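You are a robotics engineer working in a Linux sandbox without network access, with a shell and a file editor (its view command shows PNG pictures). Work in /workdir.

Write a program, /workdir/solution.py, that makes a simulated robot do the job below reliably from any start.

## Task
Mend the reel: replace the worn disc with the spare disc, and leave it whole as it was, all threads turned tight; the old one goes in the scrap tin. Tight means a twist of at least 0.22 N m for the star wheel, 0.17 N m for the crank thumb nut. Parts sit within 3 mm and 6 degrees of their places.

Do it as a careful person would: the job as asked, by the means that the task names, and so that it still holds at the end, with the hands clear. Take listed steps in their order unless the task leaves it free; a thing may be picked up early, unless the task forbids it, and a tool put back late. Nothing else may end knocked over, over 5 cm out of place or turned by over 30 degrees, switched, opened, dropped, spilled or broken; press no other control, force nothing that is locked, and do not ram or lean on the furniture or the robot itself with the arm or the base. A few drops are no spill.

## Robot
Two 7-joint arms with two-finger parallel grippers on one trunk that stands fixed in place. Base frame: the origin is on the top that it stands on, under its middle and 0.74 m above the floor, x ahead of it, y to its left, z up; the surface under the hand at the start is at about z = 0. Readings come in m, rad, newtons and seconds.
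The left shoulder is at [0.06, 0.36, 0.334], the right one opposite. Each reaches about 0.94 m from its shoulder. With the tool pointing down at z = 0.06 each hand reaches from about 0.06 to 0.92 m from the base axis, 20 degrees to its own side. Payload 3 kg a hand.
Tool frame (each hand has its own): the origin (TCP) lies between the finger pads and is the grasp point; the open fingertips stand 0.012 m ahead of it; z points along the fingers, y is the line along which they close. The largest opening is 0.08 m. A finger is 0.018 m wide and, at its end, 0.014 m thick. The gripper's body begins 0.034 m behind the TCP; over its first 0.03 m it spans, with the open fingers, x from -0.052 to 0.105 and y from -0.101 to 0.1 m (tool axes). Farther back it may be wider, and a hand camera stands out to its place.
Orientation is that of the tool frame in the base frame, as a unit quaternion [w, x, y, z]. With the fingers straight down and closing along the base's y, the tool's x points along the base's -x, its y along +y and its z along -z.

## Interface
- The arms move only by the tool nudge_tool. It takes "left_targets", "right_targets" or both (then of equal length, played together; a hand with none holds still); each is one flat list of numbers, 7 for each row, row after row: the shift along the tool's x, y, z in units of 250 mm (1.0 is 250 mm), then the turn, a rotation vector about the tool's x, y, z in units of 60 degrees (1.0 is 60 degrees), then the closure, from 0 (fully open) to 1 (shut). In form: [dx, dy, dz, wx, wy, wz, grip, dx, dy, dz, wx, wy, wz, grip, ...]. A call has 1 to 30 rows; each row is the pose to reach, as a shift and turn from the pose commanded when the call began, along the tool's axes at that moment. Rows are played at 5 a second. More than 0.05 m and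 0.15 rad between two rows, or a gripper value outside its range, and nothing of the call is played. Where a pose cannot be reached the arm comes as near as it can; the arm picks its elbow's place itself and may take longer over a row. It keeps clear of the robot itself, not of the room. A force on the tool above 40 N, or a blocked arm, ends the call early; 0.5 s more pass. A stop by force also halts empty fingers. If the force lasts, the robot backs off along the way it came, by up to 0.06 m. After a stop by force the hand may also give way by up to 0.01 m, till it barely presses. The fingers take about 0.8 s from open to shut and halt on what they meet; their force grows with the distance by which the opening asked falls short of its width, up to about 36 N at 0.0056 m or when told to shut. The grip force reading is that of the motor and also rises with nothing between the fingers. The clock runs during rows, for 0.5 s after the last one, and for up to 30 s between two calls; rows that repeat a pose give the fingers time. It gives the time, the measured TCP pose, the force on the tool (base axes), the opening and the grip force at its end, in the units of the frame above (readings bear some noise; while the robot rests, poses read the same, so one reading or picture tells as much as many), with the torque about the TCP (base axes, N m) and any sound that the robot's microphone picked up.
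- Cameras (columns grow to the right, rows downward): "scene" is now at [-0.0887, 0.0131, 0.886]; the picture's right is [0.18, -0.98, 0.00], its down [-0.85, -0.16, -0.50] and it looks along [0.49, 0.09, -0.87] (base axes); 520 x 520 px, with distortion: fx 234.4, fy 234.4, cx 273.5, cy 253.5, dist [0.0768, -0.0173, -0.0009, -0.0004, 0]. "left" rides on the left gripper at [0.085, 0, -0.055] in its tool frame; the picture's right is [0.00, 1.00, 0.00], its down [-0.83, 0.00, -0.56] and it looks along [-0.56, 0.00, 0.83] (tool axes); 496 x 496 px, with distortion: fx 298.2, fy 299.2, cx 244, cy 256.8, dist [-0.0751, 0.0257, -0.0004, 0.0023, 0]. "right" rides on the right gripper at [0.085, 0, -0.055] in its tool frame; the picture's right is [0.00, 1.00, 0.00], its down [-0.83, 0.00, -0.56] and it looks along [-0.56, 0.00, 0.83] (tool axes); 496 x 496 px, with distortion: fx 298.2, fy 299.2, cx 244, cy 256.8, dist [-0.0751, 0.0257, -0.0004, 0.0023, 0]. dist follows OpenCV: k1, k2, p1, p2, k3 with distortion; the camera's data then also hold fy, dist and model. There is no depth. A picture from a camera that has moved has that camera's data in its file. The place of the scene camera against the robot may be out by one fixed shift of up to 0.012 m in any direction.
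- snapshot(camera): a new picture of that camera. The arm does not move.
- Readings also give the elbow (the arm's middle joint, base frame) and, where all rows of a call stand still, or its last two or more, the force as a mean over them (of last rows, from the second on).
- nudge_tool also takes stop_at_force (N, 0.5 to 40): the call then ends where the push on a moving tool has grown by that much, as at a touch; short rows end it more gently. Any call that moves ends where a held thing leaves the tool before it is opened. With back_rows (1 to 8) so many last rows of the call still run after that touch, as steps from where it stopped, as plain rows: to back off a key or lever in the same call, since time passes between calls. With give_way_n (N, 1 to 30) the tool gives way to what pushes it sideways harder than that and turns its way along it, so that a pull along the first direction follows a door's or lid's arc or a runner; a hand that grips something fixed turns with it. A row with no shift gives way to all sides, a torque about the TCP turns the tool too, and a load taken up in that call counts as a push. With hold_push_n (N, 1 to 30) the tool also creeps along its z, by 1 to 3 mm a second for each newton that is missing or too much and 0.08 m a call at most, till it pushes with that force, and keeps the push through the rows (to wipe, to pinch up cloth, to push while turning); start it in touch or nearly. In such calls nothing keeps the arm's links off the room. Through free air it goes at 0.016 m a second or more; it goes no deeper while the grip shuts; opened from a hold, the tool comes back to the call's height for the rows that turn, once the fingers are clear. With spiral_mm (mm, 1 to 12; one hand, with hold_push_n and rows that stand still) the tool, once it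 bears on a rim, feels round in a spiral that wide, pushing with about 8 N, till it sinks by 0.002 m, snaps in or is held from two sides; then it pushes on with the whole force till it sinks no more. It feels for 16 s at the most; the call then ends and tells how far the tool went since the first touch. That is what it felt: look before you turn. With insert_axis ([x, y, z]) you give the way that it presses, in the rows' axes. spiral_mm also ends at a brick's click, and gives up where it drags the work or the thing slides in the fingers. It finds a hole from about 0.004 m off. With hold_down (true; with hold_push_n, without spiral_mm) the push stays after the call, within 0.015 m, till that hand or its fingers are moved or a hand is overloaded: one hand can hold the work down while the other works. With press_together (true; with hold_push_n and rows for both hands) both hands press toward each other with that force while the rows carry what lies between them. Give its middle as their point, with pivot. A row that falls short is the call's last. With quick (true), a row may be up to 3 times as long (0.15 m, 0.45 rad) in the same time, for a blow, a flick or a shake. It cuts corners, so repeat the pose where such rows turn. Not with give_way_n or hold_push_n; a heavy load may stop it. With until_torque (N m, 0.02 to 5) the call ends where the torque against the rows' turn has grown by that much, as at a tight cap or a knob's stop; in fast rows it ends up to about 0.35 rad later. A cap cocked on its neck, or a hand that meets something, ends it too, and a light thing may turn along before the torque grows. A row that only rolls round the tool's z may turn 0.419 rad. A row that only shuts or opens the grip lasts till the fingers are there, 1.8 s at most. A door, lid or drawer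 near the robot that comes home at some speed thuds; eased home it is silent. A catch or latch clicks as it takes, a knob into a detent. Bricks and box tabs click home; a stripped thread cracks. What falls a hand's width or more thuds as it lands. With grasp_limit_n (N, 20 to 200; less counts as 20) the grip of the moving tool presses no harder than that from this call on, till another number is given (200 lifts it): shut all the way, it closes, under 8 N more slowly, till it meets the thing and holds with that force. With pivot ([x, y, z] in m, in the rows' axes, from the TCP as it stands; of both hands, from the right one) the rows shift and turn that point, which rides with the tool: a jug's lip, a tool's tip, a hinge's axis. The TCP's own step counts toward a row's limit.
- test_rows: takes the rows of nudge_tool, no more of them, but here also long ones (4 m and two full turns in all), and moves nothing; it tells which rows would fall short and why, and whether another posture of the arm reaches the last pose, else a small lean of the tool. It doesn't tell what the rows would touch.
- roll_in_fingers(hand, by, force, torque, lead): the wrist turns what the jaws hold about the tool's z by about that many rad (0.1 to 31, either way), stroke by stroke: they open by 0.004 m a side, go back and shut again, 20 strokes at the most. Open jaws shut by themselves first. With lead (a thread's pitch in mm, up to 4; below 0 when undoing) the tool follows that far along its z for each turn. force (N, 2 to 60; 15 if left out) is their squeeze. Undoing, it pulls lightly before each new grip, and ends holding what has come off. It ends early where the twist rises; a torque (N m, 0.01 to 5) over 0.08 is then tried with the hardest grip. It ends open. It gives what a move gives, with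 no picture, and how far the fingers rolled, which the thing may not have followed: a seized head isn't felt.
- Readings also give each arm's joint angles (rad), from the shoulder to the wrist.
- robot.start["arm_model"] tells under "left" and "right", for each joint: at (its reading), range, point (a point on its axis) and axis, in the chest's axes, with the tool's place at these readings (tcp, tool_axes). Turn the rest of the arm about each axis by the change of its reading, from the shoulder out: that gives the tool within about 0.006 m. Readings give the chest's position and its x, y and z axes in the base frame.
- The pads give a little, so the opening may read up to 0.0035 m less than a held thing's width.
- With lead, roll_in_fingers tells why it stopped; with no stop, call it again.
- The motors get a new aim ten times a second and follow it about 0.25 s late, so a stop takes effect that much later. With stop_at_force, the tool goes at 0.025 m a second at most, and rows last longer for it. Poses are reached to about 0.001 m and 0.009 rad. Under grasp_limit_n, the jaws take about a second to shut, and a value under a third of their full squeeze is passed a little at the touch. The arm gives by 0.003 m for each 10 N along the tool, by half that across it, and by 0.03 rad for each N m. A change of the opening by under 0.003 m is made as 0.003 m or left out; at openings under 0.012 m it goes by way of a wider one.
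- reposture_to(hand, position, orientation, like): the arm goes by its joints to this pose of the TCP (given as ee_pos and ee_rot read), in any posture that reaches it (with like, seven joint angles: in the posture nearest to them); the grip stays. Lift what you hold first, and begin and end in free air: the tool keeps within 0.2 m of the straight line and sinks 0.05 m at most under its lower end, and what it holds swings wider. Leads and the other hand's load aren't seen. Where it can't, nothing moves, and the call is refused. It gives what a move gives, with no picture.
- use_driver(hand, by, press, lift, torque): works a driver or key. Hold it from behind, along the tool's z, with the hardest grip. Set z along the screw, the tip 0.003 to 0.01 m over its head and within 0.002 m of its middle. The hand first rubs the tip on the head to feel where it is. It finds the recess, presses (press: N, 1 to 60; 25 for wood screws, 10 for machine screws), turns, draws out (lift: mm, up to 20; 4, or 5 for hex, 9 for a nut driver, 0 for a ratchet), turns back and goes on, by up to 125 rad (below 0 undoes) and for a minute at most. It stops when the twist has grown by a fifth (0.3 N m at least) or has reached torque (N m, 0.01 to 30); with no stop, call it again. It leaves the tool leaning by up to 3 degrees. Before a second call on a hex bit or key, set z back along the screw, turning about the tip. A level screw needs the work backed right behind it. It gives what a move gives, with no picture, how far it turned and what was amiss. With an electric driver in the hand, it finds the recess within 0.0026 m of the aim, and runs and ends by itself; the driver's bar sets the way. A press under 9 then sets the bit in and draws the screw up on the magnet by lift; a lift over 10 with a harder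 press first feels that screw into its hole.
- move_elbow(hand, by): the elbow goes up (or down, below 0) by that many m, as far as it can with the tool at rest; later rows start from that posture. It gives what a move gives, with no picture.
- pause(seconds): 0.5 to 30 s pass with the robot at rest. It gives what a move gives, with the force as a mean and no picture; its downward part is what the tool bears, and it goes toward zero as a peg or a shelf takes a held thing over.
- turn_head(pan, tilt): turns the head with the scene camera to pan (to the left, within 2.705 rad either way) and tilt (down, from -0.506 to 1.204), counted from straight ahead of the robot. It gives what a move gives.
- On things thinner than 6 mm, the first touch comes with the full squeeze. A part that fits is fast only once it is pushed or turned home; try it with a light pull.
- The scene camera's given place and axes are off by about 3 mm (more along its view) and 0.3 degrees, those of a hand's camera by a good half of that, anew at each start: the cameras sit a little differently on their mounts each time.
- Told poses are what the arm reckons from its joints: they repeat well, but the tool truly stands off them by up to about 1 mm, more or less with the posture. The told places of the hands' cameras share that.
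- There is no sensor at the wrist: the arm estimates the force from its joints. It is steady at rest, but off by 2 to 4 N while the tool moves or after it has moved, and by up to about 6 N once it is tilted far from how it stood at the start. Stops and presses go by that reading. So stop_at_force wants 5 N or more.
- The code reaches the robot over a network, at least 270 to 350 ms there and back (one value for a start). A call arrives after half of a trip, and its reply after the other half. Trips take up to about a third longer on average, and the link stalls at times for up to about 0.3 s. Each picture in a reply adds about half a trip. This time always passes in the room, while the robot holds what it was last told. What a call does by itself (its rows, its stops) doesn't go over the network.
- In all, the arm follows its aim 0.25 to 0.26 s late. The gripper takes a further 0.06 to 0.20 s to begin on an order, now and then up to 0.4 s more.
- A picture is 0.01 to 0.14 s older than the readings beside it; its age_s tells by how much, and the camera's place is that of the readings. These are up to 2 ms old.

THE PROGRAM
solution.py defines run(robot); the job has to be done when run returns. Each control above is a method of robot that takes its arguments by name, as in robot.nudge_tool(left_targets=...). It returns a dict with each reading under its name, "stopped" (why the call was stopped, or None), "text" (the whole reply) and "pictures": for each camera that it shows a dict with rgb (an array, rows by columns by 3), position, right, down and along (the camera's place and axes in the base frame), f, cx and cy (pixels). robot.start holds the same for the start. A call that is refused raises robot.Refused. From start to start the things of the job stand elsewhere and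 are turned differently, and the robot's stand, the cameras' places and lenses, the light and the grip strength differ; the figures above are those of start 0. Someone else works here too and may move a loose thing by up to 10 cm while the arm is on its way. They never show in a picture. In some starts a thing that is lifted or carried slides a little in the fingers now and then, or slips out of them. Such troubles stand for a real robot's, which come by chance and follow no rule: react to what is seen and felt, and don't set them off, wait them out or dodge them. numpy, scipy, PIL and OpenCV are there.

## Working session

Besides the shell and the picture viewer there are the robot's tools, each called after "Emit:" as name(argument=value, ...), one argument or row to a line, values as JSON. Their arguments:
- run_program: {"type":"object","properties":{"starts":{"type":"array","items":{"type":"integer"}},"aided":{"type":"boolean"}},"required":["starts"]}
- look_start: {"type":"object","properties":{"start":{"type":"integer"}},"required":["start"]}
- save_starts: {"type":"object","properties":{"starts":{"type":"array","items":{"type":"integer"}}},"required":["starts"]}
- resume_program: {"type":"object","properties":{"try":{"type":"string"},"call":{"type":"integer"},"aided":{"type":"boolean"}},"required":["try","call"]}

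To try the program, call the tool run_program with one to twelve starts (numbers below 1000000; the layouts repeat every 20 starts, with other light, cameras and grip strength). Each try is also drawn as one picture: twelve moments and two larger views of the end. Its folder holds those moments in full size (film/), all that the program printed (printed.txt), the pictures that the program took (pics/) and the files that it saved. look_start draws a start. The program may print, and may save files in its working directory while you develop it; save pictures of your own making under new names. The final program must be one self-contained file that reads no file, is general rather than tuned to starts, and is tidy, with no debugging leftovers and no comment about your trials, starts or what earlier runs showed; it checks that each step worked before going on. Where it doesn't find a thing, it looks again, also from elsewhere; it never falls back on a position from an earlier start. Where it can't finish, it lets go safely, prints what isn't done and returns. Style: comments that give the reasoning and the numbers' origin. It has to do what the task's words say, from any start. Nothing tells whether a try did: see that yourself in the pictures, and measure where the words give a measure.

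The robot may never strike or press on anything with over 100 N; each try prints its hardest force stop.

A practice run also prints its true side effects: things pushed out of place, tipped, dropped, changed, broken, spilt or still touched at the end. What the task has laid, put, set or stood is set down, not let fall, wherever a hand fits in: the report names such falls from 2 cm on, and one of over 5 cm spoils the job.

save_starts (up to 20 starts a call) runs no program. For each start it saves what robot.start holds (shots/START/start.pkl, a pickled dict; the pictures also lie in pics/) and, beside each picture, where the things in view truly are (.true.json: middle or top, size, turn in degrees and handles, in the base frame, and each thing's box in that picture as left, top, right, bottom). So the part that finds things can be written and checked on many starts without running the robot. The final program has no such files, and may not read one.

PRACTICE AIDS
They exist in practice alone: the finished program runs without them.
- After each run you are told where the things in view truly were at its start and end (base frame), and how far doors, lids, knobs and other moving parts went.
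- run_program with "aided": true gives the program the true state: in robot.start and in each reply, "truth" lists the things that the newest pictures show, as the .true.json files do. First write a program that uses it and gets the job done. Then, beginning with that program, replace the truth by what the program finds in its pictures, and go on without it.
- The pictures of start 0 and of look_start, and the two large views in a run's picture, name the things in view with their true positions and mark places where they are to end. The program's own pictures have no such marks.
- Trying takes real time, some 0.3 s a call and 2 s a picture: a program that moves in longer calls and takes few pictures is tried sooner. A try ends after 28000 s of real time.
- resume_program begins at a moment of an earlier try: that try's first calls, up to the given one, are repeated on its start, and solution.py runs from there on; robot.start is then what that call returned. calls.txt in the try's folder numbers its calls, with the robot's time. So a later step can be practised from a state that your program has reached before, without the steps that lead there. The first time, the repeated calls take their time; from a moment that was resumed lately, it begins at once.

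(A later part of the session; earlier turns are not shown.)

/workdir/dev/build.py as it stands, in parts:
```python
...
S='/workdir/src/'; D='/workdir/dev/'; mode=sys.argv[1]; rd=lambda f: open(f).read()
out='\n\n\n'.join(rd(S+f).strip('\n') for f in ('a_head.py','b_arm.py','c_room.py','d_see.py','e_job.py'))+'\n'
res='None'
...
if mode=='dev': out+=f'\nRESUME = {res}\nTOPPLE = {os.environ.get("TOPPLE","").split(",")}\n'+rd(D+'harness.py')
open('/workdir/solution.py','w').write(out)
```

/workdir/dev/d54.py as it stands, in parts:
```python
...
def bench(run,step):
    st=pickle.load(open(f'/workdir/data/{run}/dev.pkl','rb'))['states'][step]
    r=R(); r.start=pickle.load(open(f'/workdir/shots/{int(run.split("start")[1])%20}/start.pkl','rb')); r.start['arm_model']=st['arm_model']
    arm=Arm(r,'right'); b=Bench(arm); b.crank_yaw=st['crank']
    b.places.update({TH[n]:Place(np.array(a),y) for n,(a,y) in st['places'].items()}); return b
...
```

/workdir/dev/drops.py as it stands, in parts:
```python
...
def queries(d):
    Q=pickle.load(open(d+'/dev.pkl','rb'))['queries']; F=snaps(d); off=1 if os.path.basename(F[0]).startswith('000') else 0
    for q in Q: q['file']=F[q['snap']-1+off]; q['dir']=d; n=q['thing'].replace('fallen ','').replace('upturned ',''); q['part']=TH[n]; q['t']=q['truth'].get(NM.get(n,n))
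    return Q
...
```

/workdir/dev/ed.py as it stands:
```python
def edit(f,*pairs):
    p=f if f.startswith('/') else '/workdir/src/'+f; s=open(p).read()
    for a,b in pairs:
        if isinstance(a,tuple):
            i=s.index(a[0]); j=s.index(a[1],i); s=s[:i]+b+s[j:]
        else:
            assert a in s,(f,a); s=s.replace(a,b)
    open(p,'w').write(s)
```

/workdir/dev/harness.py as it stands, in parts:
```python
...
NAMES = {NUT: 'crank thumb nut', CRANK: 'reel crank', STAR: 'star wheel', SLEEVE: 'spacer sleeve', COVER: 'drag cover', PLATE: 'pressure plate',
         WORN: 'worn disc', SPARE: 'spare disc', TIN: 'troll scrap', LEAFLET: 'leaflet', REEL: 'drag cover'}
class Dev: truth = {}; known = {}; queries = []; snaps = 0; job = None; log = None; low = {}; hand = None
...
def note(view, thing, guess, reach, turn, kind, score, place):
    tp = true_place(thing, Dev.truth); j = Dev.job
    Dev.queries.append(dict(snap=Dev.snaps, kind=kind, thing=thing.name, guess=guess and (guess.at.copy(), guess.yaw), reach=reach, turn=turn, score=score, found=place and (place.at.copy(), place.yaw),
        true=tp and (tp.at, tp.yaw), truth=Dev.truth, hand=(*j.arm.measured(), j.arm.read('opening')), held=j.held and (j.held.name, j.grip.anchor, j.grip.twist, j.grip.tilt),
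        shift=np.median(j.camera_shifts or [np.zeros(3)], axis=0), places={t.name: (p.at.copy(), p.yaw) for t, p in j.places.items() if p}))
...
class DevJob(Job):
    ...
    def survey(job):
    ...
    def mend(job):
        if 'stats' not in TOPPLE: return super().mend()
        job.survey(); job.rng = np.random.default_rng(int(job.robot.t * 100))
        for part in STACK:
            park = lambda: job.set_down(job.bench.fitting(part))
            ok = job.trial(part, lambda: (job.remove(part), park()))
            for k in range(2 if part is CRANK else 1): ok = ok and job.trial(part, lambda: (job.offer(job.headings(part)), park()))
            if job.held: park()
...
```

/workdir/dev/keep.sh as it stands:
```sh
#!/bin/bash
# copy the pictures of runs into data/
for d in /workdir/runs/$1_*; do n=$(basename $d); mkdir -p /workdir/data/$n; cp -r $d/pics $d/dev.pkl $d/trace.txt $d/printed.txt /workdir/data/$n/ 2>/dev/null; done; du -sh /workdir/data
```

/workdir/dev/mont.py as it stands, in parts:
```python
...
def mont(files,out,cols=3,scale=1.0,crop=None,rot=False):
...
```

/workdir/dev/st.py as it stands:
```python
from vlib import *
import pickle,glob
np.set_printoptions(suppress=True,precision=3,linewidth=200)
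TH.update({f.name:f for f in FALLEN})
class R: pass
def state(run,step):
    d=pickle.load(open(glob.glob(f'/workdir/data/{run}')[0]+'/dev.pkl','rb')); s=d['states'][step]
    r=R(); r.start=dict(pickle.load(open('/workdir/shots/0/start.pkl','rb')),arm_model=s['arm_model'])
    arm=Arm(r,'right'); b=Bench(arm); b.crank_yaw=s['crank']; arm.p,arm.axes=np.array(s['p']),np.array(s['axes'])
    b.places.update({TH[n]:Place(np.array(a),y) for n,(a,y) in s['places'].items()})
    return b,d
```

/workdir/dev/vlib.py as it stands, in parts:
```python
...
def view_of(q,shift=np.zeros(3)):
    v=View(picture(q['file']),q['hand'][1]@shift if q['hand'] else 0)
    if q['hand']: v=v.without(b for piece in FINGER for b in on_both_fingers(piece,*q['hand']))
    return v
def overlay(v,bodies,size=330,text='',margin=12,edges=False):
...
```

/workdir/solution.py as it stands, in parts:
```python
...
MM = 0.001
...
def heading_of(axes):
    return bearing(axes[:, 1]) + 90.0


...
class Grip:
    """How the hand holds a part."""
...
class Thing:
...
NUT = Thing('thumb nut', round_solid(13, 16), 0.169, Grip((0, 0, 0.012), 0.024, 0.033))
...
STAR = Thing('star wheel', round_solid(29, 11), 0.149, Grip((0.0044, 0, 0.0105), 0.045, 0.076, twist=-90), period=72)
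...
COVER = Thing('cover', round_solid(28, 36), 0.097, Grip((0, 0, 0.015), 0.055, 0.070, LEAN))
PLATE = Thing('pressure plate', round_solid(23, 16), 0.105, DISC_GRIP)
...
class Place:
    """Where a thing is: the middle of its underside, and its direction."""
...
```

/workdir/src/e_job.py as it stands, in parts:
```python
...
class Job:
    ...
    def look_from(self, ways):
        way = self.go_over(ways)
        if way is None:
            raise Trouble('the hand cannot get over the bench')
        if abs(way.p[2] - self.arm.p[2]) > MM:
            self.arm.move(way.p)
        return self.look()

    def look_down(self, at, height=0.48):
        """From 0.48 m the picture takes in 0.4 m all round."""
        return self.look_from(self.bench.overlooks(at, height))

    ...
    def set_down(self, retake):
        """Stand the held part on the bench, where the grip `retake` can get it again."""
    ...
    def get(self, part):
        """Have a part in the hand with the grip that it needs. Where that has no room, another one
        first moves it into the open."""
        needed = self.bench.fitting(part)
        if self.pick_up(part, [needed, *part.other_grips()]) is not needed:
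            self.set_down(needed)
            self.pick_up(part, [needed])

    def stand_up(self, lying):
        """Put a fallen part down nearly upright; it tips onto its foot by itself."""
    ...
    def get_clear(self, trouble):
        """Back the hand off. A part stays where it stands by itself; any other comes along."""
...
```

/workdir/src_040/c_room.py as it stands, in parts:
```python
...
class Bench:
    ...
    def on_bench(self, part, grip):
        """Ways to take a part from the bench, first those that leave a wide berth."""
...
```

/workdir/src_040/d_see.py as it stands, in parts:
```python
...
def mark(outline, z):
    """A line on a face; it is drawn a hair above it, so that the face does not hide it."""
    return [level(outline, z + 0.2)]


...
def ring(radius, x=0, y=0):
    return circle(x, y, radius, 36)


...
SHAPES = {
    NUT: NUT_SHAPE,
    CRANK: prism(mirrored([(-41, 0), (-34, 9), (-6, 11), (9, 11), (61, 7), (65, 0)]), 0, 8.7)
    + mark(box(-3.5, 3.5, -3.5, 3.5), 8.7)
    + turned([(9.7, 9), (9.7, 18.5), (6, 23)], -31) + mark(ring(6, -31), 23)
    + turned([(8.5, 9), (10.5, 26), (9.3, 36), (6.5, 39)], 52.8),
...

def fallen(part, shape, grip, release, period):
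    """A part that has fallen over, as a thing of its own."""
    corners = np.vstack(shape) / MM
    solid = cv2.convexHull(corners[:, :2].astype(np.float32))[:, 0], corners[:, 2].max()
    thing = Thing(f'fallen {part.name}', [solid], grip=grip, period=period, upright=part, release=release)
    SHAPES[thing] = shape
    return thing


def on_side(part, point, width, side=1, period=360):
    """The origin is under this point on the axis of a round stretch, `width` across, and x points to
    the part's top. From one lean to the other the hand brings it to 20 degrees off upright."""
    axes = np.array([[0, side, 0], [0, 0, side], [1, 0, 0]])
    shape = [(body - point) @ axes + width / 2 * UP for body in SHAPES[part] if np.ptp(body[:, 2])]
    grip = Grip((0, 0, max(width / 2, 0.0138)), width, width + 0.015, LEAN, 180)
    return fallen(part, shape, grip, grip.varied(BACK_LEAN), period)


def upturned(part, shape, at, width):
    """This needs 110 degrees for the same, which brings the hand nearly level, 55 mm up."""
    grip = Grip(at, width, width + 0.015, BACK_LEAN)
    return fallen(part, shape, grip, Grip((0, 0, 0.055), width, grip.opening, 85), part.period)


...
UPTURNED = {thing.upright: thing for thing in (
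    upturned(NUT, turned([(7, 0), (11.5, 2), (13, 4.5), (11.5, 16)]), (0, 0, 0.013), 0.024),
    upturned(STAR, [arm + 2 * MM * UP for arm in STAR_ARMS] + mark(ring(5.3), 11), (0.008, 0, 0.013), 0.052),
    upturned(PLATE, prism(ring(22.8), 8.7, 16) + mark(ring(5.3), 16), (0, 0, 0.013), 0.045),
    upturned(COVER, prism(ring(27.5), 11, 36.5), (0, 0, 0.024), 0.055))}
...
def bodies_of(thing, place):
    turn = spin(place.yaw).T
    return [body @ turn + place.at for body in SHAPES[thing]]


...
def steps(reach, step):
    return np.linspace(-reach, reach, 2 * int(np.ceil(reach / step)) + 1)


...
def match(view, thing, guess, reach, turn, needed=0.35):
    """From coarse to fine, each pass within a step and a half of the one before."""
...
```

View /workdir/pics/m.png

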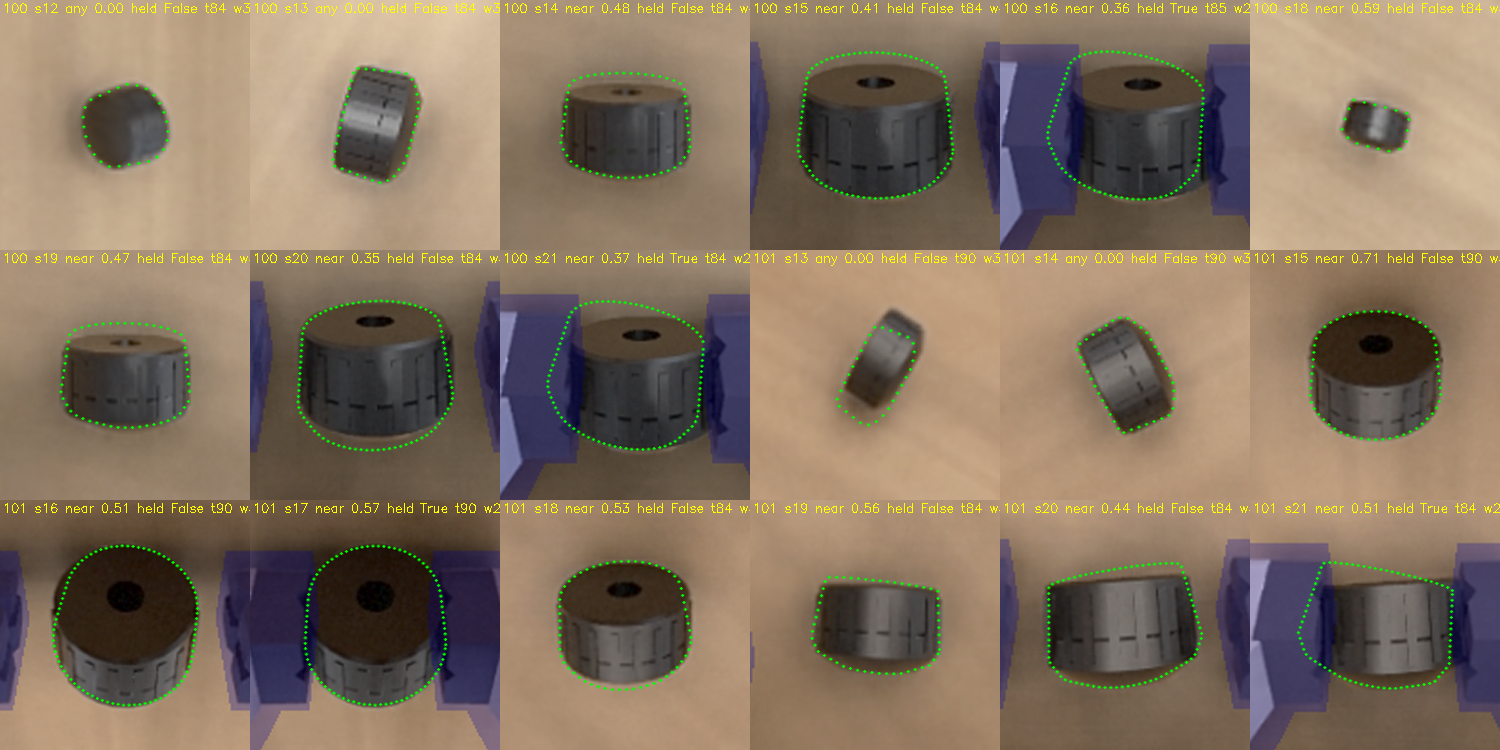

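```bash
cd /workdir/dev && python - <<'E'
from ed import edit
edit('/workdir/dev/build.py',("open('/workdir/solution.py'","if mode=='dev' and os.environ.get('EXP'): out+=rd(D+os.environ['EXP'])\nopen('/workdir/solution.py'"))
edit('/workdir/dev/harness.py',("        if 'stats' not in TOPPLE: return super().mend()\n","        if 'experiment' in globals(): job.survey(); job.steps.append('exp'); return experiment(job)\n        if 'stats' not in TOPPLE: return super().mend()\n"))
edit('d_see.py',
 (("def fallen(part, shape","def on_side"),'''def fallen(how, part, shape, grip, release, period):
    """A part that has fallen over, as a thing of its own."""
    corners = np.vstack(shape) / MM
    solid = cv2.convexHull(corners[:, :2].astype(np.float32))[:, 0], corners[:, 2].max()
    thing = Thing(f'{how} {part.name}', [solid], grip=grip, period=period, upright=part, release=release)
    SHAPES[thing] = shape
    return thing


'''),
 ("return fallen(part, shape, grip, grip.varied","return fallen('fallen', part, shape, grip, grip.varied"),
 ("return fallen(part, shape, grip, Grip(","return fallen('upturned', part, shape, grip, Grip("),
 ("(11.5, 16)]), (0, 0, 0.013)","(11.5, 16)]) + mark(ring(3), 16), (0, 0, 0.013)"))
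E
cat > x1.py <<'E'

def where(job, part, near):
    job.look_down(near, 0.4); t = Dev.truth.get(NAMES[part]); print('   now', part.name, t and (t['centre'], t['yaw'], t.get('tilt')), 'call', job.robot.n); return t
def views(job, part, at):
    for h in (0.3, 0.2):
        v = job.look_down(at, h); note(v, part, Place(at), 0, 0, 'top', 0, None)
    for way in list(job.bench.on_bench(part, Grip((0, 0, 0.06), 0, 0.08)))[:13:6]:
        v = job.look_from([way]); note(v, part, Place(at), 0, 0, 'slant', 0, None)
def experiment(job):
    job.take_stock = lambda: None
    for part in (NUT, STAR, PLATE, COVER):
        up = UPTURNED[part]
        try:
            fake = fallen('fake', part, SHAPES[part], replace(up.grip, at=(0, 0, 0.015)) if part is COVER else up.grip, up.release, part.period)
            views(job, part, job.places[part].at)
            job.places[fake] = job.places.pop(part); job.stand_up(fake); near = job.missing.pop(part); print('released at', job.arm.p, heading_of(job.arm.axes))
            t = where(job, part, near)
            if not t: continue
            at = np.array(t['centre']) * [1, 1, 0]; job.places[part] = Place(at, t['yaw']); views(job, part, at)
            if t.get('tilt', 0) < 150: continue
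            del job.places[part]; score, place = match(job.look_down(at, 0.25), up, Place(at), 0.008, 180); job.places[up] = place; print('score', score)
            job.stand_up(up); near = job.missing.pop(part); print('released at', job.arm.p, heading_of(job.arm.axes))
            t = where(job, part, near)
            if t: job.places[part] = Place(np.array(t['centre']) * [1, 1, 0], t['yaw'])
        except (Trouble, job.robot.Refused) as t:
            print('TROUBLE', part.name, t, job.robot.n); job.get_clear(t)
            if job.held: job.set_down(job.grip)
E
EXP=x1.py python build.py dev 040_start113 9; grep STEP ../data/040_start113/trace.txt
```

```text
/workdir/data/040_start113 call 310
STEP 0 remove thumb nut c31 t72 sp0 shaft [351.54 100.22]
STEP 1 remove crank c150 t311 sp0 shaft [351.79 100.14]
STEP 2 remove star wheel c167 t348 sp0 shaft [351.79 100.14]
STEP 3 remove sleeve c229 t540 sp0 shaft [351.74 100.14]
STEP 4 remove cover c247 t595 sp1 shaft [351.74 100.14]
STEP 5 remove pressure plate c264 t637 sp1 shaft [351.74 100.14]
STEP 6 remove worn disc c283 t689 sp2 shaft [351.74 100.14]
STEP 7 scrap worn disc c293 t722 sp3 shaft [351.74 100.14]
STEP 8 scrap worn disc c298 t735 sp3 shaft [351.74 100.14]
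STEP 9 fit spare disc c310 t752 sp3 shaft [351.74 100.14]
STEP 10 fit pressure plate c331 t796 sp3 shaft [351.74 100.14]
STEP 11 fit cover c352 t840 sp3 shaft [351.74 100.14]
STEP 12 fit sleeve c374 t888 sp3 shaft [351.74 100.14]
STEP 13 fit star wheel c398 t938 sp4 shaft [351.74 100.14]
STEP 14 fit crank c468 t1141 sp6 shaft [351.74 100.14]
STEP 15 fit thumb nut c491 t1182 sp6 shaft [351.74 100.14]
STEP 16 None None c620 t1425 sp6 shaft [351.73 100.13]
```

Emit:
resume_program(
  try="040_start113",
  call=310,
  aided=true,
)

```text
start 113: the program ran to its end; ended at 1359 s after 318 calls; force stops 0; side effects: none; picture: runs/044_start113/film.png
truly, at the start (base frame, m): spare disc middle [0.32, -0.103, 0.005], turned -94.0 degrees; drag cover middle [0.352, 0.1, 0.115], turned -90.0 degrees; reel crank middle [0.352, 0.087, 0.18], turned -90.0 degrees; star wheel middle [0.352, 0.098, 0.154], turned -90.0 degrees; crank thumb nut middle [0.352, 0.1, 0.177], turned -90.0 degrees; troll scrap top [0.443, -0.056, 0.004], turned 98.0 degrees; leaflet middle [0.657, 0.139, 0.133], turned -89.0 degrees
truly, at the end (base frame, m): 
released at [ 0.22228939 -0.29807898  0.10326147] 220.0
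   now thumb nut ([0.235, -0.297, 0.008], -5.0, 180) call 74
score 0.7763615250587463
released at [ 0.22228939 -0.29807898  0.10326147] 220.0
   now thumb nut ([0.143, -0.373, 0.012], -91.0, 84) call 134
released at [ 0.20228939 -0.23807898  0.10326147] 220.0
   now star wheel None call 178
released at [ 0.20228939 -0.23807898  0.10326147] 220.0
   now pressure plate ([0.171, -0.253, 0.008], -173.0, 180) call 228
score 0.7899854183197021
TROUBLE pressure plate the hand cannot get at the upturned pressure plate 243
released at [ 0.24280835 -0.31897784  0.10326147] 200.0
   now cover None call 317
The reel is mended, and the worn disc is in the tin.
END ['exp'] calls 318 t 1359.0 cpu 49 elbow y -0.4518 shaft [351.74 100.14] low {'fake thumb nut': 0.56, 'upturned thumb nut': 0.41, 'fake star wheel': 0.46, 'fake pressure plate': 0.41, 'fake cover': 0.34}
```

```bash
cd /workdir && dev/keep.sh 044; grep -n "stand_up" data/044_start113/trace.txt | cut -c1-190 | head -90; grep -c test_rows data/044_start113/trace.txt; grep test_rows data/044_start113/trace.txt | grep -v "every row" | cut -c1-240 | head -20
```

```text
1016M	/workdir/data
31:31 t812 stand_up/get/pick_up/jaws p 260.0 200.2 339.7 h 10.0 F 0.3 0.4 -0.7 Tz 0.11 w 38.8 ff 0.1  
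32:32 t814 stand_up/get/pick_up/move p 259.3 200.5 65.8 h 10.0 F -0.4 -0.5 -0.6 Tz 0.06 w 38.8 ff 0.0  
33:33 stand_up/get/pick_up/sight/look snapshot 6
35:34 t816 stand_up/get/pick_up/steer p 260.5 200.3 51.1 h 10.0 F 0.2 -0.9 -1.1 Tz 0.11 w 38.8 ff 0.1  
36:35 t819 stand_up/get/pick_up/feel p 259.6 200.4 16.2 h 10.0 F 0.0 -0.4 -0.4 Tz 0.21 w 38.8 ff 0.2  
37:36 stand_up/get/pick_up/sight/look snapshot 7
40:38 stand_up/get/pick_up/off_in_grip/look snapshot 8
42:39 t822 stand_up/get/pick_up/move p 260.5 200.0 55.6 h 9.9 F -0.1 -0.1 -1.8 Tz 0.21 w 23.8 ff 39.8  
47:44 t841 stand_up/get/set_down/move p 579.9 -259.9 61.3 h 120.3 F -0.5 0.7 -1.3 Tz 0.07 w 23.8 ff 39.6  
50:47 t848 stand_up/get/set_down/move p 580.0 -260.4 66.4 h 120.3 F 0.2 0.2 -1.0 Tz 0.09 w 38.8 ff 0.0  
51:48 stand_up/get/set_down/sight/look snapshot 9
57:53 t861 stand_up/get/pick_up/jaws p 580.3 -260.8 339.9 h -49.8 F 0.2 -0.9 0.0 Tz -0.02 w 38.8 ff 0.1  
58:54 t864 stand_up/get/pick_up/move p 579.9 -261.1 65.5 h -49.8 F 0.1 1.2 -0.1 Tz 0.19 w 38.8 ff 0.0  
59:55 stand_up/get/pick_up/sight/look snapshot 10
61:56 t866 stand_up/get/pick_up/steer p 580.6 -260.9 50.8 h -49.8 F 0.0 -0.1 0.4 Tz 0.04 w 38.8 ff 0.0  
62:57 t868 stand_up/get/pick_up/feel p 581.0 -260.6 15.8 h -49.8 F -0.6 -0.3 0.2 Tz 0.05 w 38.8 ff 0.0  
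63:58 stand_up/get/pick_up/sight/look snapshot 11
66:60 stand_up/get/pick_up/off_in_grip/look snapshot 12
68:61 t872 stand_up/get/pick_up/move p 580.6 -260.4 55.7 h -49.8 F -1.0 0.3 -1.9 Tz -0.01 w 23.8 ff 39.7  
69:62 stand_up/go_over/glide/glide/can_follow test_rows every row is in reach
70:63 t882 stand_up/go_over/glide/glide p 222.3 -297.8 93.7 h 220.0 F -3.8 0.4 -0.9 Tz 0.18 w 23.8 ff 39.8  
71:64 t883 stand_up/go_over/glide/glide p 222.3 -297.9 93.6 h 220.0 F -3.7 0.3 -0.8 Tz 0.17 w 23.8 ff 40.1  
72:65 t884 stand_up/go_over/glide/glide/swing p 222.2 -297.8 93.6 h 220.0 F -4.2 1.2 -0.6 Tz 0.36 w 23.8 ff 39.9 q 1.24 0.64 -0.58 2.48 0.08 1.62 -0.33  
73:66 t886 experiment/stand_up/move p 222.3 -298.0 104.9 h 220.0 F -2.8 1.0 -2.7 Tz 0.32 w 23.8 ff 39.7  
74:67 t889 experiment/stand_up/feel p 222.3 -297.6 53.6 h 220.0 F -4.1 0.0 0.2 Tz 0.31 w 23.8 ff 40.2  
75:68 t890 experiment/stand_up/let_go/jaws p 222.3 -297.6 53.7 h 220.1 F -4.1 0.2 0.2 Tz 0.31 w 38.8 ff 0.0  
76:69 t894 experiment/stand_up/feel p 222.5 -298.0 103.4 h 220.0 F -3.9 0.2 -2.1 Tz 0.23 w 38.8 ff 0.1  
100:93 t927 stand_up/get/pick_up/jaws p 235.9 -296.9 340.3 h 200.2 F -1.9 0.5 -1.8 Tz 0.07 w 38.8 ff 0.1  
101:94 t929 stand_up/get/pick_up/move p 236.1 -296.8 65.3 h 200.1 F -1.4 0.5 -0.9 Tz 0.06 w 38.8 ff 0.1  
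102:95 stand_up/get/pick_up/sight/look snapshot 17
104:96 t931 stand_up/get/pick_up/steer p 237.0 -296.6 49.9 h 200.1 F -2.8 1.1 -1.2 Tz 0.26 w 38.8 ff 0.1  
105:97 t934 stand_up/get/pick_up/feel p 237.5 -296.5 15.1 h 200.1 F -1.5 0.4 -2.0 Tz 0.08 w 38.8 ff 0.0  
106:98 stand_up/get/pick_up/sight/look snapshot 18
109:100 stand_up/get/pick_up/off_in_grip/look snapshot 19
111:101 t938 stand_up/get/pick_up/move p 237.1 -296.4 55.5 h 200.1 F -1.5 0.9 -1.2 Tz 0.15 w 23.8 ff 39.4  
115:105 t949 stand_up/get/set_down/move p 580.5 -261.4 60.2 h 120.1 F -1.4 1.1 -1.0 Tz 0.09 w 23.8 ff 39.9  
118:108 t956 stand_up/get/set_down/move p 580.4 -261.8 64.8 h 120.0 F -0.5 -0.8 -1.3 Tz 0.04 w 38.8 ff 0.0  
119:109 stand_up/get/set_down/sight/look snapshot 20
124:113 t967 stand_up/get/pick_up/jaws p 580.9 -261.5 340.1 h -49.9 F -1.3 0.3 -1.6 Tz 0.09 w 38.8 ff 0.1  
125:114 t969 stand_up/get/pick_up/move p 580.8 -261.6 66.0 h -49.9 F 0.0 0.9 -0.4 Tz 0.05 w 38.8 ff 0.0  
126:115 stand_up/get/pick_up/sight/look snapshot 21
128:116 t971 stand_up/get/pick_up/steer p 580.2 -259.6 50.6 h -49.9 F -0.9 0.5 0.4 Tz 0.09 w 38.8 ff 0.0  
129:117 t974 stand_up/get/pick_up/feel p 580.8 -259.8 16.0 h -49.9 F -0.3 0.3 -0.3 Tz 0.25 w 38.8 ff 0.0  
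130:118 stand_up/get/pick_up/sight/look snapshot 22
133:120 stand_up/get/pick_up/off_in_grip/look snapshot 23
135:121 t978 stand_up/get/pick_up/move p 580.5 -260.0 56.3 h -49.9 F -2.3 0.5 -1.1 Tz -0.12 w 23.8 ff 39.6  
136:122 stand_up/go_over/glide/glide/can_follow test_rows every row is in reach
137:123 t986 stand_up/go_over/glide/glide p 222.6 -298.1 93.6 h 220.0 F -2.2 1.7 -1.5 Tz 0.41 w 23.8 ff 39.5  
138:124 t988 stand_up/go_over/glide/glide p 222.6 -298.1 93.5 h 220.1 F -2.2 1.6 -1.5 Tz 0.41 w 23.8 ff 40.0  
139:125 t989 stand_up/go_over/glide/glide/swing p 222.6 -298.1 93.7 h 220.0 F -1.9 1.8 -2.0 Tz 0.37 w 23.8 ff 40.0 q 1.33 0.68 -0.65 2.47 0.12 1.62 -0.38  
140:126 t990 experiment/stand_up/move p 222.3 -298.1 105.1 h 220.0 F -3.6 1.6 -1.4 Tz 0.31 w 23.8 ff 39.8  
141:127 t994 experiment/stand_up/feel p 222.4 -297.7 53.5 h 220.0 F -2.2 2.4 -1.3 Tz 0.46 w 23.8 ff 39.9  
142:128 t995 experiment/stand_up/let_go/jaws p 222.3 -297.7 53.3 h 220.0 F -2.2 2.5 -1.2 Tz 0.47 w 38.8 ff 0.1  
143:129 t998 experiment/stand_up/feel p 221.8 -297.9 103.8 h 220.0 F -3.7 1.4 -1.3 Tz 0.34 w 38.8 ff 0.0  
172:158 t1046 stand_up/get/pick_up/jaws p 496.0 -288.4 340.1 h 244.7 F 0.2 -1.1 -1.4 Tz 0.14 w 67.0 ff 0.0  
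173:159 t1049 stand_up/get/pick_up/move p 495.2 -288.3 65.2 h 244.7 F 0.3 -0.3 -1.3 Tz 0.17 w 67.0 ff 0.0  
174:160 stand_up/get/pick_up/sight/look snapshot 29
176:161 t1051 stand_up/get/pick_up/steer p 496.2 -288.3 51.3 h 246.6 F -1.7 -0.7 -1.8 Tz -0.03 w 67.0 ff 0.2  
177:162 t1054 stand_up/get/pick_up/feel p 496.1 -288.5 16.0 h 246.6 F -1.0 0.1 0.2 Tz 0.09 w 67.0 ff 0.1  
178:163 stand_up/get/pick_up/sight/look snapshot 30
181:165 stand_up/get/pick_up/off_in_grip/look snapshot 31
183:166 t1059 stand_up/get/pick_up/move p 495.9 -288.6 55.8 h 246.6 F -0.2 -0.2 -1.9 Tz -0.02 w 51.3 ff 39.1  
184:167 stand_up/go_over/glide/glide/can_follow test_rows every row is in reach
185:168 t1068 stand_up/go_over/glide/glide p 202.4 -237.8 94.2 h 220.2 F -2.3 1.8 -1.9 Tz 0.43 w 51.3 ff 39.7  
186:169 t1069 stand_up/go_over/glide/glide/swing p 202.5 -237.8 94.3 h 220.2 F -3.3 1.4 -1.1 Tz 0.34 w 51.3 ff 39.7 q 1.11 0.58 -0.35 2.41 0.12 1.68 -0.17  
187:170 t1070 experiment/stand_up/move p 202.3 -237.8 105.2 h 220.1 F -2.2 1.7 -0.9 Tz 0.24 w 51.3 ff 39.8  
188:171 t1074 experiment/stand_up/feel p 202.5 -237.8 53.2 h 220.1 F -3.3 0.8 -1.7 Tz 0.26 w 51.3 ff 39.8  
189:172 t1075 experiment/stand_up/let_go/jaws p 202.4 -237.8 53.2 h 220.2 F -3.3 0.8 -1.4 Tz 0.26 w 67.7 ff 0.1  
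190:173 t1078 experiment/stand_up/feel p 201.9 -238.0 103.2 h 220.1 F -3.8 1.1 -2.0 Tz 0.2 w 67.7 ff 0.0  
224:207 t1140 stand_up/get/pick_up/jaws p 400.1 -280.4 339.7 h 10.4 F -0.8 2.1 -1.8 Tz 0.02 w 60.5 ff 0.0  
225:208 t1142 stand_up/get/pick_up/move p 400.2 -280.1 65.2 h 10.4 F -1.0 0.3 -0.5 Tz -0.03 w 60.5 ff 0.0  
226:209 stand_up/get/pick_up/sight/look snapshot 38
228:210 t1144 stand_up/get/pick_up/steer p 400.6 -280.2 50.9 h 10.4 F -0.8 1.3 -1.6 Tz 0.13 w 60.5 ff 0.0  
229:211 t1147 stand_up/get/pick_up/feel p 400.5 -280.2 15.9 h 10.4 F -0.3 2.9 0.0 Tz 0.19 w 60.5 ff 0.0  
230:212 stand_up/get/pick_up/sight/look snapshot 39
233:214 stand_up/get/pick_up/off_in_grip/look snapshot 40
235:215 t1152 stand_up/get/pick_up/move p 400.3 -280.4 55.8 h 10.4 F -1.3 0.1 -2.1 Tz -0.16 w 41.8 ff 39.8  
236:216 stand_up/go_over/glide/glide/can_follow test_rows every row is in reach
237:217 t1161 stand_up/go_over/glide/glide p 333.3 -266.8 93.6 h 220.2 F -1.9 0.9 -2.0 Tz 0.14 w 41.8 ff 39.3  
238:218 t1163 stand_up/go_over/glide/glide p 202.2 -238.5 93.6 h 220.2 F -1.8 1.7 -1.9 Tz 0.29 w 41.8 ff 39.4  
239:219 t1164 stand_up/go_over/glide/glide/swing p 202.4 -238.5 93.6 h 220.2 F -2.1 1.4 -2.2 Tz 0.22 w 41.8 ff 39.6 q 1.14 0.59 -0.38 2.41 0.13 1.68 -0.18  
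240:220 t1166 experiment/stand_up/move p 202.4 -237.9 105.4 h 220.3 F -4.2 1.2 -1.5 Tz 0.3 w 41.8 ff 39.8  
241:221 t1169 experiment/stand_up/feel p 202.6 -237.9 53.6 h 220.2 F -3.0 2.4 -1.3 Tz 0.41 w 41.8 ff 40.0  
242:222 t1171 experiment/stand_up/let_go/jaws p 202.7 -237.9 53.7 h 220.2 F -3.0 2.3 -0.8 Tz 0.41 w 59.8 ff 0.0  
243:223 t1174 experiment/stand_up/feel p 202.1 -237.8 103.6 h 220.3 F -1.8 1.2 -1.8 Tz 0.11 w 59.8 ff 0.0  
296:276 t1271 stand_up/get/pick_up/jaws p 240.0 121.0 340.0 h 30.1 F -0.7 0.1 -1.6 Tz 0.12 w 69.7 ff 0.1  
297:277 t1274 stand_up/get/pick_up/move p 239.8 120.5 67.4 h 30.1 F -0.2 -0.7 -1.6 Tz 0.1 w 69.7 ff 0.0  
298:278 stand_up/get/pick_up/sight/look snapshot 50
300:279 t1276 stand_up/get/pick_up/steer p 239.9 120.4 53.0 h 30.1 F 0.7 -1.5 -0.6 Tz 0.12 w 69.7 ff 0.0  
301:280 t1278 stand_up/get/pick_up/feel p 239.5 120.6 18.4 h 30.1 F 0.3 1.5 -1.0 Tz 0.0 w 69.7 ff 0.1  
46
```

View /workdir/runs/044_start113/film.png

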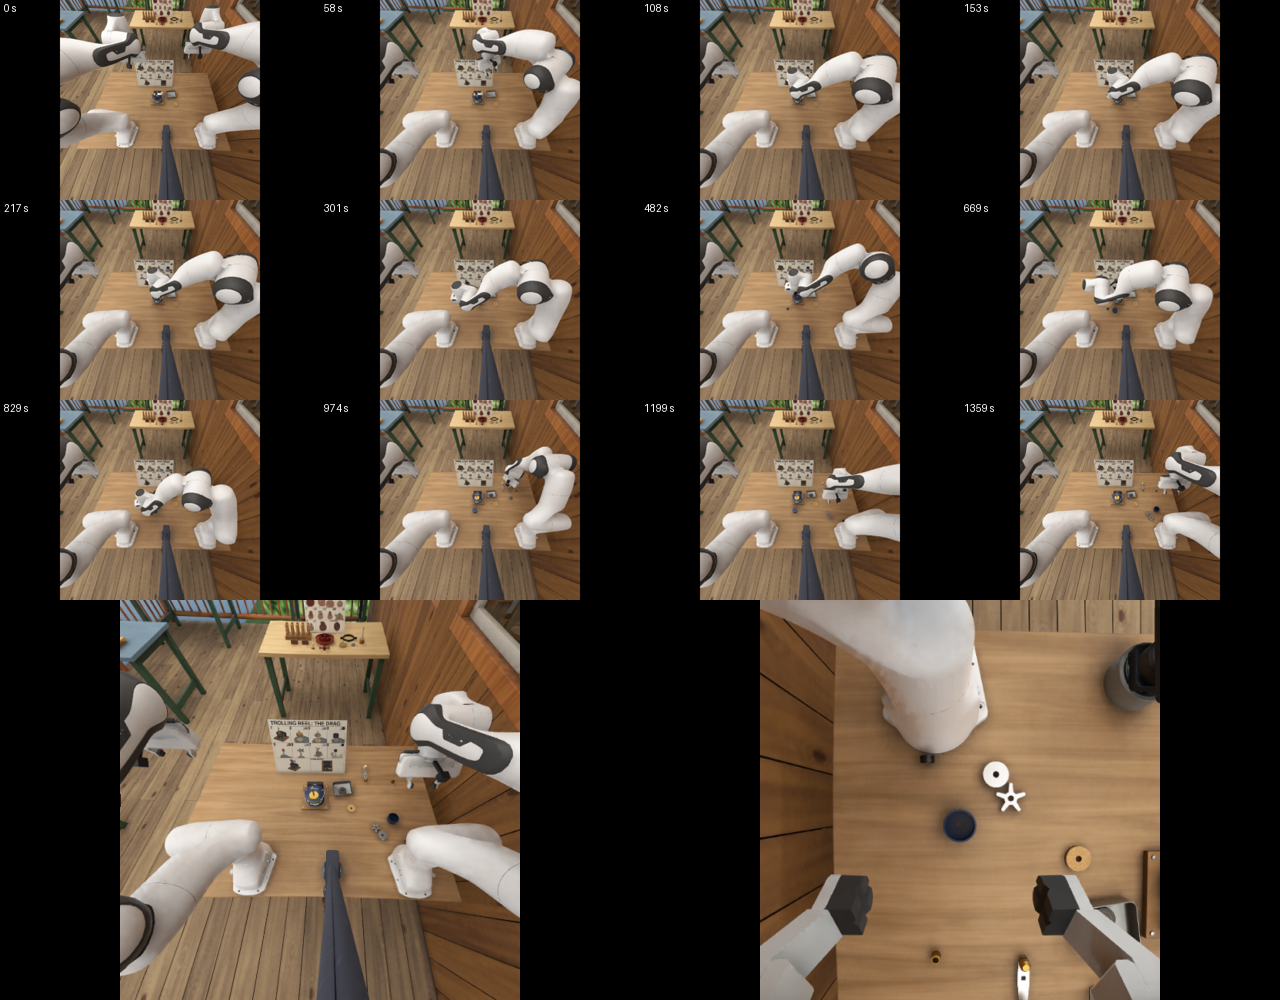

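```bash
cd /workdir/dev && sed -i "s/.replace('upturned ','')/.replace('upturned ','').replace('fake ','')/" drops.py && cat > d62.py <<'E'
from drops import *
ims=[]
Q=queries('/workdir/data/044_start113')
for q in Q:
    if q['kind'] in('top','slant'):
        v=view_of(q,q['shift']); part=q['part']; g=Place(q['guess'][0])
        r=[match(v,t,g,0.008,180) for t in (part,UPTURNED[part])]; k=int(r[1][0]>r[0][0])
        ims.append(overlay(v,bodies_of((part,UPTURNED[part])[k],r[k][1]),200,f"t{(q['t'] or {}).get('tilt')} {q['kind']} {r[0][0]:.2f} {r[1][0]:.2f}",10))
mont(ims,'/workdir/pics/m.png',5)
E
python d62.py
```

```text
(no output)
```

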